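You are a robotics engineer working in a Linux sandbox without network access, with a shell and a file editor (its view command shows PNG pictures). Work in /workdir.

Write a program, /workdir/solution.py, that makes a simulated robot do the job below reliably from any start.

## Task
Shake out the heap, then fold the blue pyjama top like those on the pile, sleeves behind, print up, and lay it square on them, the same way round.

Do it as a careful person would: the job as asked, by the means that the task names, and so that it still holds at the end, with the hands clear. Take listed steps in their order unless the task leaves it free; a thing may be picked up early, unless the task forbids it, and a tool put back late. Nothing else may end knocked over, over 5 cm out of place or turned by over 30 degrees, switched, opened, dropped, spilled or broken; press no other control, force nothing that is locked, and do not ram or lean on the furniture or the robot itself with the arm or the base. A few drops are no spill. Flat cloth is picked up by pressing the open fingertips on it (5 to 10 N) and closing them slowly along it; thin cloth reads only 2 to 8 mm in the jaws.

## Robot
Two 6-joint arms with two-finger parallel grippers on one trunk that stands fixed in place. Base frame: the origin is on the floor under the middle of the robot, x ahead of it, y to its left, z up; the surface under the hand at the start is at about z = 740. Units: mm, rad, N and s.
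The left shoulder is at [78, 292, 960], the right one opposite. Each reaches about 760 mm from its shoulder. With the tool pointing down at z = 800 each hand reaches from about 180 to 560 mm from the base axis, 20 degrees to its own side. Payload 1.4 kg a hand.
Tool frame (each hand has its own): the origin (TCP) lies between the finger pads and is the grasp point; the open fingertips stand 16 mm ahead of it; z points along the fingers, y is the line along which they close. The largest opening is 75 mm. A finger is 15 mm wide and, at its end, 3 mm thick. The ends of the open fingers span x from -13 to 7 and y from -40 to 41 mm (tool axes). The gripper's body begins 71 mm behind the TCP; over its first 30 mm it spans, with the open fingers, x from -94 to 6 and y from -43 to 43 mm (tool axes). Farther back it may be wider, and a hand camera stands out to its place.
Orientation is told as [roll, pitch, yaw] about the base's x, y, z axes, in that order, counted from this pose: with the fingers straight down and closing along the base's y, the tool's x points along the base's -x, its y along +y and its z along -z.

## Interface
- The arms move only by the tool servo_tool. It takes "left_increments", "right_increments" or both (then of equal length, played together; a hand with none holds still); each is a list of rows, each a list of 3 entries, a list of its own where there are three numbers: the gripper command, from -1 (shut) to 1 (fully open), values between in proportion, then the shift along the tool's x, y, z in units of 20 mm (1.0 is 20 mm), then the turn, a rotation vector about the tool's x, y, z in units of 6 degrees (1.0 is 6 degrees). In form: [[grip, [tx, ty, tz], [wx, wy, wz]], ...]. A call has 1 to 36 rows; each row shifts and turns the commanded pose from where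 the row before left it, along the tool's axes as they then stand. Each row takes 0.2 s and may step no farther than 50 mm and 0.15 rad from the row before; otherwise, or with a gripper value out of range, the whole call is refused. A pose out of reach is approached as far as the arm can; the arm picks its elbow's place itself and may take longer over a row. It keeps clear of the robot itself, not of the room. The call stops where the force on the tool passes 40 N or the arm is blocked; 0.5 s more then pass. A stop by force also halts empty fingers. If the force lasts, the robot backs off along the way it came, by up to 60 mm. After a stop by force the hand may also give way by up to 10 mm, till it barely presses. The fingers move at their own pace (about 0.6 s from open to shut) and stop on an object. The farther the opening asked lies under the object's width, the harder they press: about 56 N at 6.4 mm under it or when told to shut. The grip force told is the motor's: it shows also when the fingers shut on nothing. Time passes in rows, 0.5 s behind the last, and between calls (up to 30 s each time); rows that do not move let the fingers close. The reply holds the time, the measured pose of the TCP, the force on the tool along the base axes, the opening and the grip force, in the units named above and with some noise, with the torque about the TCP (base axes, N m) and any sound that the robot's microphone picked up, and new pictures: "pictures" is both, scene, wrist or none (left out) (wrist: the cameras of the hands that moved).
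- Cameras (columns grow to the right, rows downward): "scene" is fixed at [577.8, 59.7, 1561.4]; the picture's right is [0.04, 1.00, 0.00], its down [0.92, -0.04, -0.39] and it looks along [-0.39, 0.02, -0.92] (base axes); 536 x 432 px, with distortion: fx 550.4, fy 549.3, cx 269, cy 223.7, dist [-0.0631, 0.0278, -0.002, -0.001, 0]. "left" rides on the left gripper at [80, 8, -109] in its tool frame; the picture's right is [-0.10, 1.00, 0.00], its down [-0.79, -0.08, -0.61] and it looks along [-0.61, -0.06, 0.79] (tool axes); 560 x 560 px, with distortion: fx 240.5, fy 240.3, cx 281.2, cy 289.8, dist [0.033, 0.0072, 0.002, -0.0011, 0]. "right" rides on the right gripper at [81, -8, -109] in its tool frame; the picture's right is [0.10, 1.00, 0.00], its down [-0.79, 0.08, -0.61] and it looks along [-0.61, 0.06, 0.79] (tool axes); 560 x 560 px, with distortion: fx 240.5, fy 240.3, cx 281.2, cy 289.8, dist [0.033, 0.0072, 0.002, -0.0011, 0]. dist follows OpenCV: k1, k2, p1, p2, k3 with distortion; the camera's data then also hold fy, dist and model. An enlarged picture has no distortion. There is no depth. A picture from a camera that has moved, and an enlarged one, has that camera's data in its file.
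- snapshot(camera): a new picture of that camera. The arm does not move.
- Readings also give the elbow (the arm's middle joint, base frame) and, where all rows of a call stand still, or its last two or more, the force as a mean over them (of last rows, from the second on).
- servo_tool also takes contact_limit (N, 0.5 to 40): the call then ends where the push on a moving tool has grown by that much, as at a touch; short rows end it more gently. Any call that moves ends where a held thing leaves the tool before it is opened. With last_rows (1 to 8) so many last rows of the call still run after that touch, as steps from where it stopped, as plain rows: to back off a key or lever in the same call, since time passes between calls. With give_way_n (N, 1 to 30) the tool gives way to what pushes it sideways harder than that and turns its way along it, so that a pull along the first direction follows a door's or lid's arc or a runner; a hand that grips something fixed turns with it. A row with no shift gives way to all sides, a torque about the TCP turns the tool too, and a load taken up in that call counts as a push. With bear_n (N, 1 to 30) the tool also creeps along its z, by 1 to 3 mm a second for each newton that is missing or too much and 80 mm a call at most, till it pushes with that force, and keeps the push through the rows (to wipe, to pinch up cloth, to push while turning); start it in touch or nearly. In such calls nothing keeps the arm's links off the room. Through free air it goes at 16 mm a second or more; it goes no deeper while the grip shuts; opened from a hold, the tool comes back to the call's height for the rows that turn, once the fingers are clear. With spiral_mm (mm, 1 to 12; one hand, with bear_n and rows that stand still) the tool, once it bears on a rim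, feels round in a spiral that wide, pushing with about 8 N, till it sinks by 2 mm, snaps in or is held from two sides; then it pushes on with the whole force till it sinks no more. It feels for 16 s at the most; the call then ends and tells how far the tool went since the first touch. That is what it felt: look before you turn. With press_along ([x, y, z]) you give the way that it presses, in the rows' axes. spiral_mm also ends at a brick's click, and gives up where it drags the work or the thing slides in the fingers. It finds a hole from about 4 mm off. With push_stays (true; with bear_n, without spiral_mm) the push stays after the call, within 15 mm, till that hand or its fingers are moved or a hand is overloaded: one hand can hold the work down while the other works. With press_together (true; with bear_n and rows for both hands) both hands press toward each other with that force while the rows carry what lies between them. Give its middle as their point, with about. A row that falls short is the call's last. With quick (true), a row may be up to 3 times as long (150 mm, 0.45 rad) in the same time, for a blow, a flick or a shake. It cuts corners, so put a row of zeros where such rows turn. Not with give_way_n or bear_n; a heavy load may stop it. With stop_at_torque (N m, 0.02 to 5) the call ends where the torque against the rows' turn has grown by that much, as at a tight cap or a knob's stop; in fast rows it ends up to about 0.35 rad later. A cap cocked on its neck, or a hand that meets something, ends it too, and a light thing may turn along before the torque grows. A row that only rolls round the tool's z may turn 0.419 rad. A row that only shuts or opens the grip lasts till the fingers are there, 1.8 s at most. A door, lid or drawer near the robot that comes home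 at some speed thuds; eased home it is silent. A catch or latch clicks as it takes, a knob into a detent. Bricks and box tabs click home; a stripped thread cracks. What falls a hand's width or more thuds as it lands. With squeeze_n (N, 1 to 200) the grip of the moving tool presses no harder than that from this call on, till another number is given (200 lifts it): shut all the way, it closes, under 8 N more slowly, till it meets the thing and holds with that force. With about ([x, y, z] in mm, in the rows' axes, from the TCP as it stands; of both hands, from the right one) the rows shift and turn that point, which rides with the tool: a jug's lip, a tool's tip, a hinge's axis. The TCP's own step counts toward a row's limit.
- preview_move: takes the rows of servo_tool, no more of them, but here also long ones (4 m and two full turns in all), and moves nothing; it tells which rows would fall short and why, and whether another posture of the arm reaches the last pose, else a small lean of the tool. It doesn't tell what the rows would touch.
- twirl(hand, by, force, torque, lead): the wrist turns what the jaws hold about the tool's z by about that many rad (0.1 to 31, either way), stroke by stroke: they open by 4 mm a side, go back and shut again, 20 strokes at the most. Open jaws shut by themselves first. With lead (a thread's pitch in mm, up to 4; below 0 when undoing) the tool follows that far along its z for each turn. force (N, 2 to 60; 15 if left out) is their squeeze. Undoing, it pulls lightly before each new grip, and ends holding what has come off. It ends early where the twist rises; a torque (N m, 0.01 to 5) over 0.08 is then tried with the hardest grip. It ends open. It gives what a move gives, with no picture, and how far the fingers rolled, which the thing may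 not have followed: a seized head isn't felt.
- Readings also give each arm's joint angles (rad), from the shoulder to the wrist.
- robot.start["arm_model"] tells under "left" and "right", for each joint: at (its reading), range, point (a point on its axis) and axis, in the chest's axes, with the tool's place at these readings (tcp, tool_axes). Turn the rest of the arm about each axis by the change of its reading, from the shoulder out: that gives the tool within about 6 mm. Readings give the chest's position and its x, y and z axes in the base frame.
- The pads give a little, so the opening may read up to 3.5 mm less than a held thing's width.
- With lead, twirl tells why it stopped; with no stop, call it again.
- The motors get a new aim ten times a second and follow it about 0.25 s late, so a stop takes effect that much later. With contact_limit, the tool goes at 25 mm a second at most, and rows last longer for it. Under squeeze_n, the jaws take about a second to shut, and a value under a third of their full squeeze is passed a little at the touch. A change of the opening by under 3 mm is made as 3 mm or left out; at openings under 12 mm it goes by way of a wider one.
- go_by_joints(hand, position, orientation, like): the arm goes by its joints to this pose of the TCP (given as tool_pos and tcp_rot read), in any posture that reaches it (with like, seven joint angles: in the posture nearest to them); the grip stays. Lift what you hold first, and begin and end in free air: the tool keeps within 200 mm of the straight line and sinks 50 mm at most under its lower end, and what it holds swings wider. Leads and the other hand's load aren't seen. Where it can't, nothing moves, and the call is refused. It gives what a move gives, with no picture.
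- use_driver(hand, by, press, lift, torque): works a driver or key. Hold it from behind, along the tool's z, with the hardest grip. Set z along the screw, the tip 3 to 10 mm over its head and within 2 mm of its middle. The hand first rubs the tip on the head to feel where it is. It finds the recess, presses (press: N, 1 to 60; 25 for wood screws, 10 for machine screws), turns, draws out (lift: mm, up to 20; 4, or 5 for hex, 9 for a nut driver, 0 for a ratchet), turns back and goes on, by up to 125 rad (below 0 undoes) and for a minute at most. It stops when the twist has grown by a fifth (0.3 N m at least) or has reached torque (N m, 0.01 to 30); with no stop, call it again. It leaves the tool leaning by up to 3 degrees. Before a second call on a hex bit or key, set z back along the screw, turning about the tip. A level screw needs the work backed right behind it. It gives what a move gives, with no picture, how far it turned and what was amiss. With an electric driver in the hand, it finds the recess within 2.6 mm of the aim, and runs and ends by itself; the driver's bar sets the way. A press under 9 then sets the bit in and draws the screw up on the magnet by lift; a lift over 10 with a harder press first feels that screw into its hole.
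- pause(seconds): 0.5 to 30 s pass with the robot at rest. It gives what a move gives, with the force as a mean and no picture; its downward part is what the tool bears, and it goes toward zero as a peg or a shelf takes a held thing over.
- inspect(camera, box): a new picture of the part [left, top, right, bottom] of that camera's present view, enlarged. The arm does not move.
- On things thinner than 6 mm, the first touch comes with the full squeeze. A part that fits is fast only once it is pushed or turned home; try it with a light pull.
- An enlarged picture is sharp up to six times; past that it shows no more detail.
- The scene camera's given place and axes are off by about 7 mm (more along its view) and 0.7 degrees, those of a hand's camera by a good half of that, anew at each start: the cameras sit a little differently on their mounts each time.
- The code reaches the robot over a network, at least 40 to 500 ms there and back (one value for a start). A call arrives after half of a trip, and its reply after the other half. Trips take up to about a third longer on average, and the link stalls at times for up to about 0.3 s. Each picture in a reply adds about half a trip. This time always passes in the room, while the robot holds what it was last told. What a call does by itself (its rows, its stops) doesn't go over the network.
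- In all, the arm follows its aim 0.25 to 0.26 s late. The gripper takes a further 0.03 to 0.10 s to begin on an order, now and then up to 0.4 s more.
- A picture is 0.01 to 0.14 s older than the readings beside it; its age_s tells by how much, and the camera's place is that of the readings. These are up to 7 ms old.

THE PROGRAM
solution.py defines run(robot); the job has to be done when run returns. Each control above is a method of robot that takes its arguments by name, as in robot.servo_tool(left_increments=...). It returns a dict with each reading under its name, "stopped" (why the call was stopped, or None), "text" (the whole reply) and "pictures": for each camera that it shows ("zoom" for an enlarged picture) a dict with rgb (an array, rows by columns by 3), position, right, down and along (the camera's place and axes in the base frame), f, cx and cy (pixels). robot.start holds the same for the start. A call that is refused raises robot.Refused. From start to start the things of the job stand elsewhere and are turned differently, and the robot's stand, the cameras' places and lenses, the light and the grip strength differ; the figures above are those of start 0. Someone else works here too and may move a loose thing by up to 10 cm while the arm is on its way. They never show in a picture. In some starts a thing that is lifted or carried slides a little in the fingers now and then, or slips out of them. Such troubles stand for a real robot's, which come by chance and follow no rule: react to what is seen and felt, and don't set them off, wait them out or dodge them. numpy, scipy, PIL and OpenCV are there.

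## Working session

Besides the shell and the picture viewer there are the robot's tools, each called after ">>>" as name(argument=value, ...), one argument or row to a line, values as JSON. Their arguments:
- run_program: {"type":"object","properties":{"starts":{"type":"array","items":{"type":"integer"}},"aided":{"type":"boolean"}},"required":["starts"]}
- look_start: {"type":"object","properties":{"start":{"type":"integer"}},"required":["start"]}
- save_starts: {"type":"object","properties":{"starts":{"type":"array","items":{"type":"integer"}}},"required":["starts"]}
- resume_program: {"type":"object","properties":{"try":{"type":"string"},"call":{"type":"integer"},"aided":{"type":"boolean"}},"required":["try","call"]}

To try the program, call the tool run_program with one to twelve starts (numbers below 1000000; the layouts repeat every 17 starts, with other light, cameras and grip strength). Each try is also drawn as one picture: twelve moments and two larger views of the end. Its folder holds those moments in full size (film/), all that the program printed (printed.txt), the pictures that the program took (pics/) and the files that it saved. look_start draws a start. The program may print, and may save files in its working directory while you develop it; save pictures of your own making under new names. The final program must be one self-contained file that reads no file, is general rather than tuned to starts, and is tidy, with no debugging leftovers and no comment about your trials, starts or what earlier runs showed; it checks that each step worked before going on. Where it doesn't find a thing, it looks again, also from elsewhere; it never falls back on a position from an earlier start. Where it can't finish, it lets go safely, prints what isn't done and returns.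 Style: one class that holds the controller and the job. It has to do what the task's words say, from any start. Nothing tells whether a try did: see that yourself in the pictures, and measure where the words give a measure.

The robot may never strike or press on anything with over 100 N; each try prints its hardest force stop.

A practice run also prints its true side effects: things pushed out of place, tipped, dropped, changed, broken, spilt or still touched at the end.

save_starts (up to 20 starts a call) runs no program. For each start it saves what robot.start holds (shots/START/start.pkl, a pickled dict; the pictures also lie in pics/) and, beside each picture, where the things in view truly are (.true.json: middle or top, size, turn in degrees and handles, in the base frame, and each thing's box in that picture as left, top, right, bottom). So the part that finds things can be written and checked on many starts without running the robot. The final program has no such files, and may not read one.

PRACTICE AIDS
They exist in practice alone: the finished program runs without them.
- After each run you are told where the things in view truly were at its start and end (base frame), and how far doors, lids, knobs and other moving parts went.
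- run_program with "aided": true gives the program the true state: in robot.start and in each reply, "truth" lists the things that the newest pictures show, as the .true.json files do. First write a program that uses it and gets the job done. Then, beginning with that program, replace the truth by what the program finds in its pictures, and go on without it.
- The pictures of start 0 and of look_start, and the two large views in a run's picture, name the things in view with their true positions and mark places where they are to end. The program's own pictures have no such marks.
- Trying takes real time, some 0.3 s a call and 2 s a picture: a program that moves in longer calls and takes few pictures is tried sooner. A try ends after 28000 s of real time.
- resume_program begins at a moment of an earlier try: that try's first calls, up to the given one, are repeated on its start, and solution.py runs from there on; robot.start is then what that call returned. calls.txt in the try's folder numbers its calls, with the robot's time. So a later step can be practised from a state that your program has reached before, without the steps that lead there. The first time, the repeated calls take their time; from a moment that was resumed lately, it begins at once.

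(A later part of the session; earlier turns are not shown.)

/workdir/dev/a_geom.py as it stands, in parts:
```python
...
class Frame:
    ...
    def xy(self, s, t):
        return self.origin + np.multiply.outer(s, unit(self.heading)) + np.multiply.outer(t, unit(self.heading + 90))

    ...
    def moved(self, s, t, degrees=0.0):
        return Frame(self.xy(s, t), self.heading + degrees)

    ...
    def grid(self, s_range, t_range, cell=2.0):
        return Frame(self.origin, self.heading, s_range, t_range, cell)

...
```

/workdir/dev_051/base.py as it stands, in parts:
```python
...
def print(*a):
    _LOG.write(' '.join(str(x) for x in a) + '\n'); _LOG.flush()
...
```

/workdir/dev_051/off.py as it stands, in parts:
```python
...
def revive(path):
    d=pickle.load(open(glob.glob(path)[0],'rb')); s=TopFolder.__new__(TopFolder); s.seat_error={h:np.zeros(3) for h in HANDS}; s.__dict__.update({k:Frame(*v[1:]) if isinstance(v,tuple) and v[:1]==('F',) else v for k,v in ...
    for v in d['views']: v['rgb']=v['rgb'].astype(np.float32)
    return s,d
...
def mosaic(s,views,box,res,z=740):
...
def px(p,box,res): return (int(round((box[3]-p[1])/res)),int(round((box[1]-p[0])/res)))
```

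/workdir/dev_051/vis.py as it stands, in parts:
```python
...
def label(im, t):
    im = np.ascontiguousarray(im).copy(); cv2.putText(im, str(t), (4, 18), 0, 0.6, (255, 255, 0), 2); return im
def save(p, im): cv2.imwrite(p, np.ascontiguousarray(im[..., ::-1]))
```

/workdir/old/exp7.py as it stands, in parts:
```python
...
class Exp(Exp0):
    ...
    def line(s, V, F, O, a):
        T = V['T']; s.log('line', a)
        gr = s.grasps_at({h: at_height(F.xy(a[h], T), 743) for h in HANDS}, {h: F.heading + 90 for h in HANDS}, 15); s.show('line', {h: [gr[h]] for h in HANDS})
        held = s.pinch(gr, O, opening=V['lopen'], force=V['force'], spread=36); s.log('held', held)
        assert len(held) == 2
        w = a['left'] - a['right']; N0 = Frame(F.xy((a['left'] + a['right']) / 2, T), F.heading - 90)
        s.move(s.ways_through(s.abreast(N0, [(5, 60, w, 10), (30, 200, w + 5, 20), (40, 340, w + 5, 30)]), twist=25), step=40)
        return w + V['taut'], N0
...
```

View /workdir/tmp/c.png

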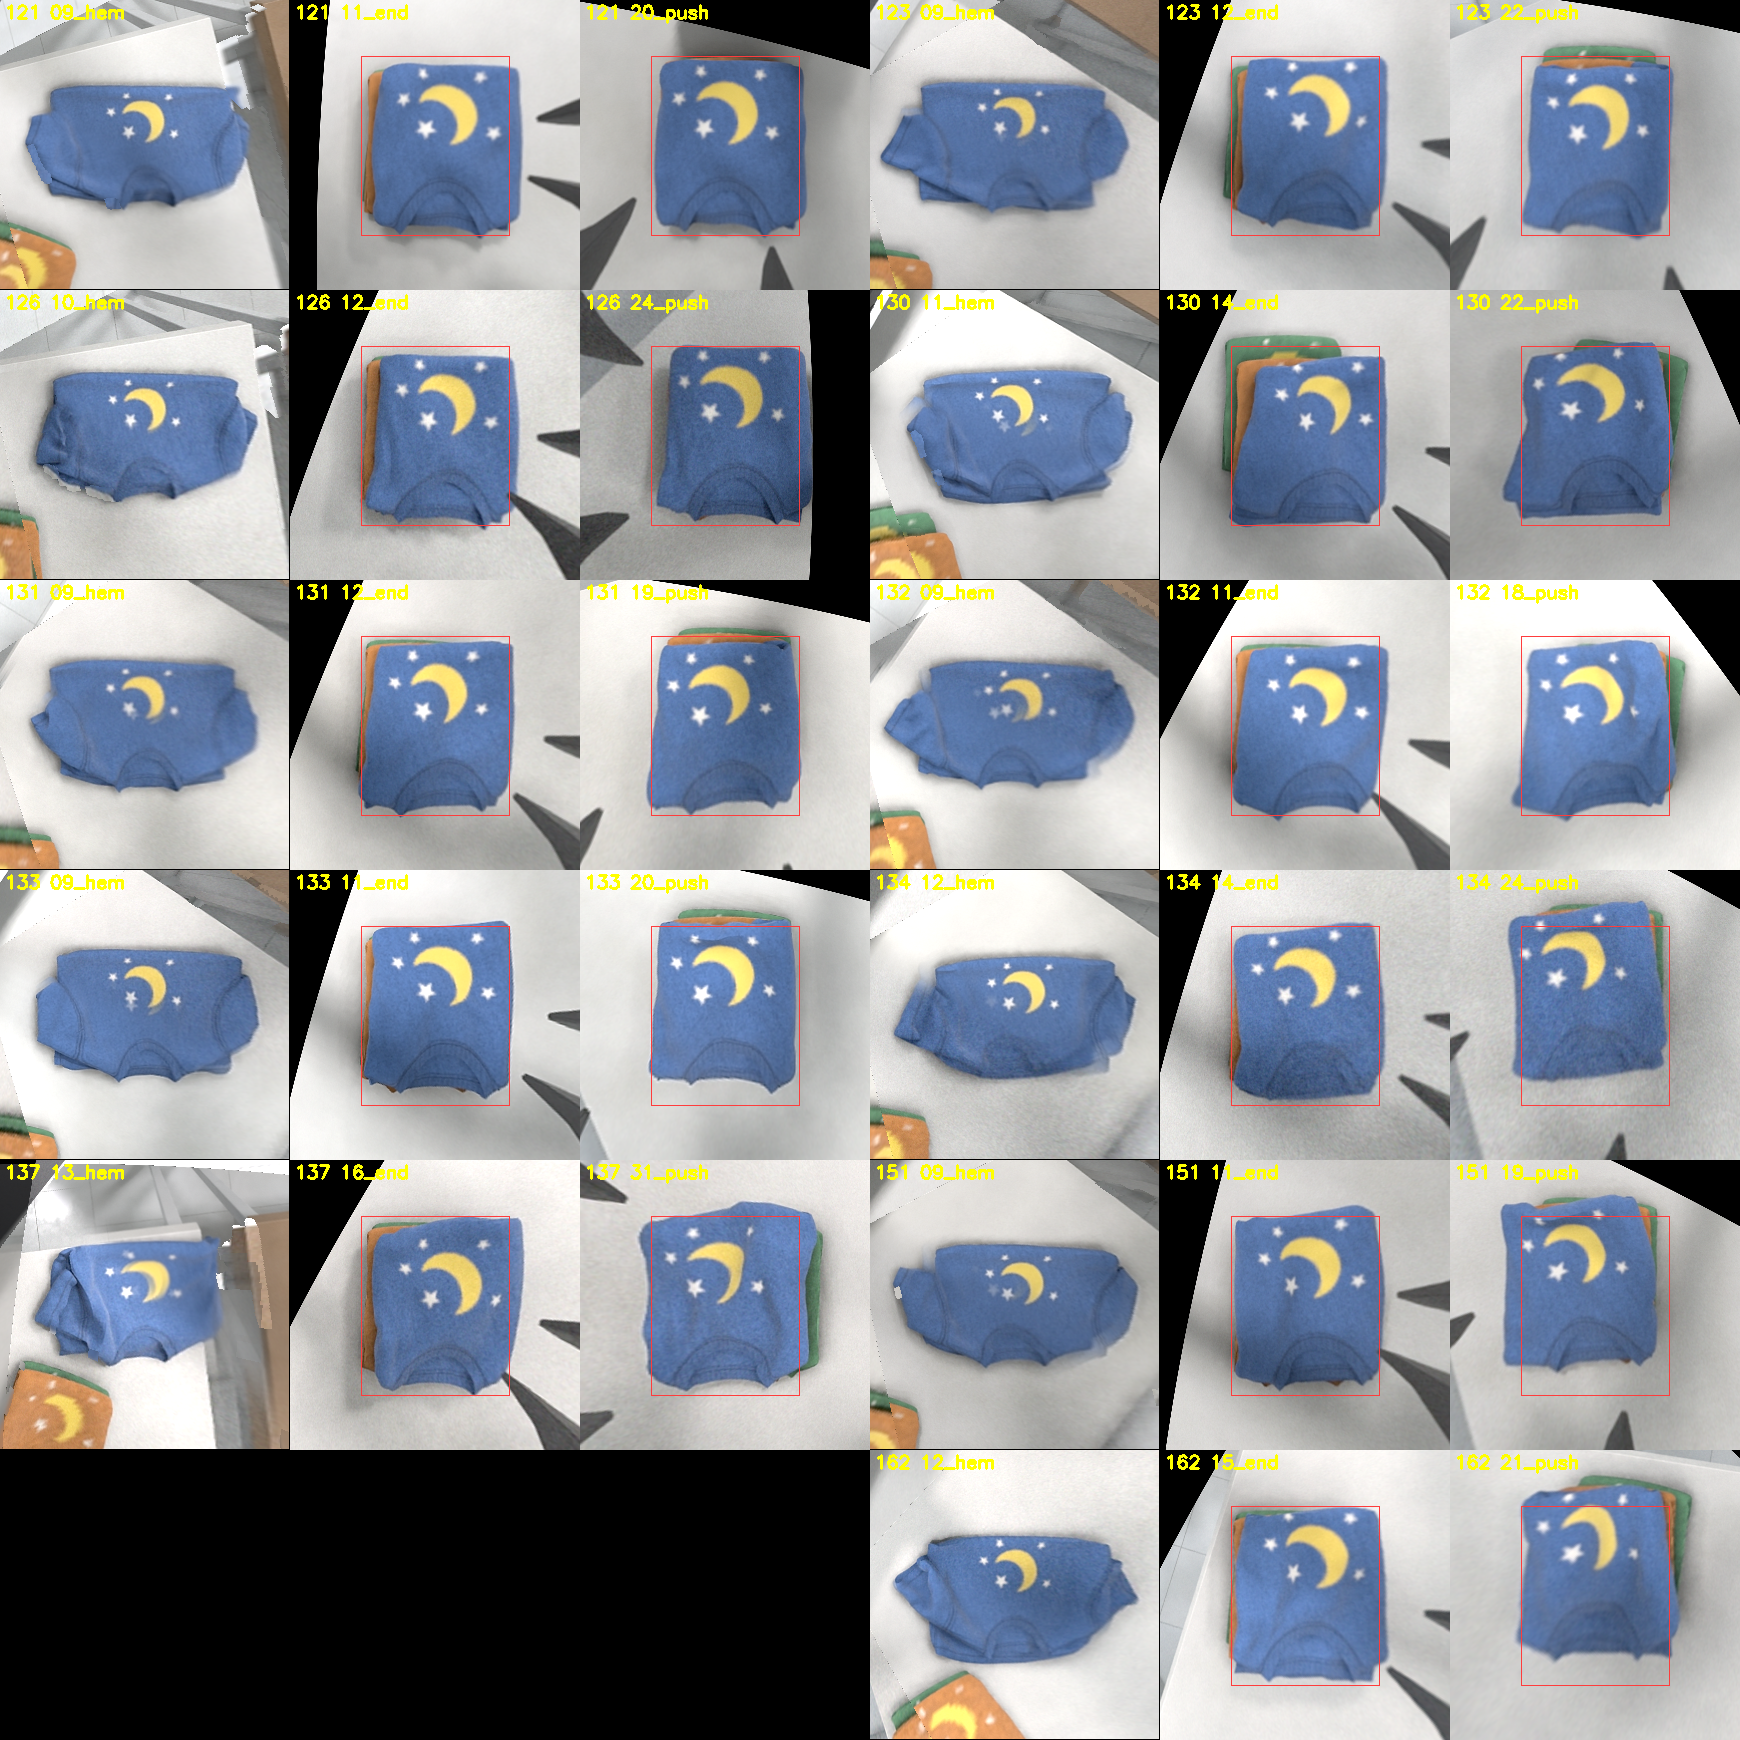

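View /workdir/tmp/a.png

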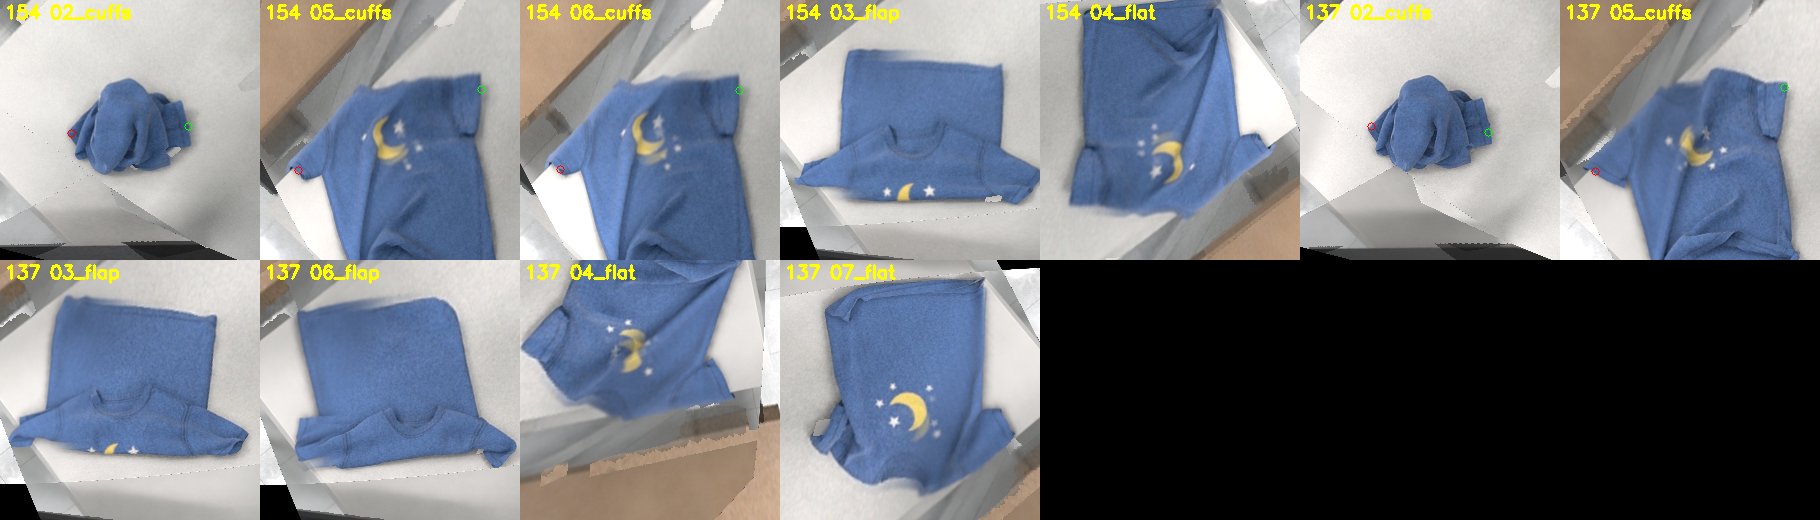

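```bash
cd /workdir; ls runs/053_start154/film; cat > tmp/l1.py <<'E'
exec(open('/workdir/dev/off.py').read())
ims=[]
for f in sorted(glob.glob('runs/0[45]*_start*/*_flat.pkl')):
    n=int(f.split('start')[1].split('/')[0].split('_')[0])
    if n%17!=1: continue
    s,d=revive(f); box=(150,850,-650,150); im=mosaic(s,d['views'],box,2.0,742).copy()
    F=s.spread_at
    for a,b in [((312,-135),(312,135)),((312,0),(715,0))]: cv2.line(im,px(F.xy(*a),box,2),px(F.xy(*b),box,2),(255,0,0),1)
    ims.append(label(im,f[5:-4]))
    print(f,F.moved(500,0).origin,F.heading)
save('tmp/a.png',grid(ims,5))
E
OMP_NUM_THREADS=1 python3 tmp/l1.py
```

```text
00_0s.png
01_19s.png
02_53s.png
03_59s.png
04_71s.png
05_87s.png
06_99s.png
07_112s.png
08_129s.png
09_136s.png
10_154s.png
11_167s.png
runs/043_start52/04_flat.pkl [ 476. -250.] 7.867046737359782
runs/047_start69/04_flat.pkl [ 476. -250.] 7.867046737359782
runs/050_start86/04_flat.pkl [ 476. -250.] 7.867046737359782
runs/050_start86/08_flat.pkl [ 476. -250.] 7.867046737359782
runs/050_start86/17_flat.pkl [ 476. -250.] 7.867046737359782
runs/050_start86/20_flat.pkl [ 476. -250.] 7.867046737359782
runs/051_start86/04_flat.pkl [ 476. -250.] 7.867046737359782
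runs/052_start103/04_flat.pkl [ 476. -250.] 7.867046737359782
runs/052_start120/04_flat.pkl [ 476. -250.] 7.867046737359782
runs/053_start137/04_flat.pkl [ 476. -250.] 7.867046737359782
runs/053_start137/07_flat.pkl [ 476. -250.] 7.867046737359782
runs/053_start154/04_flat.pkl [ 476. -250.] 7.867046737359782
```

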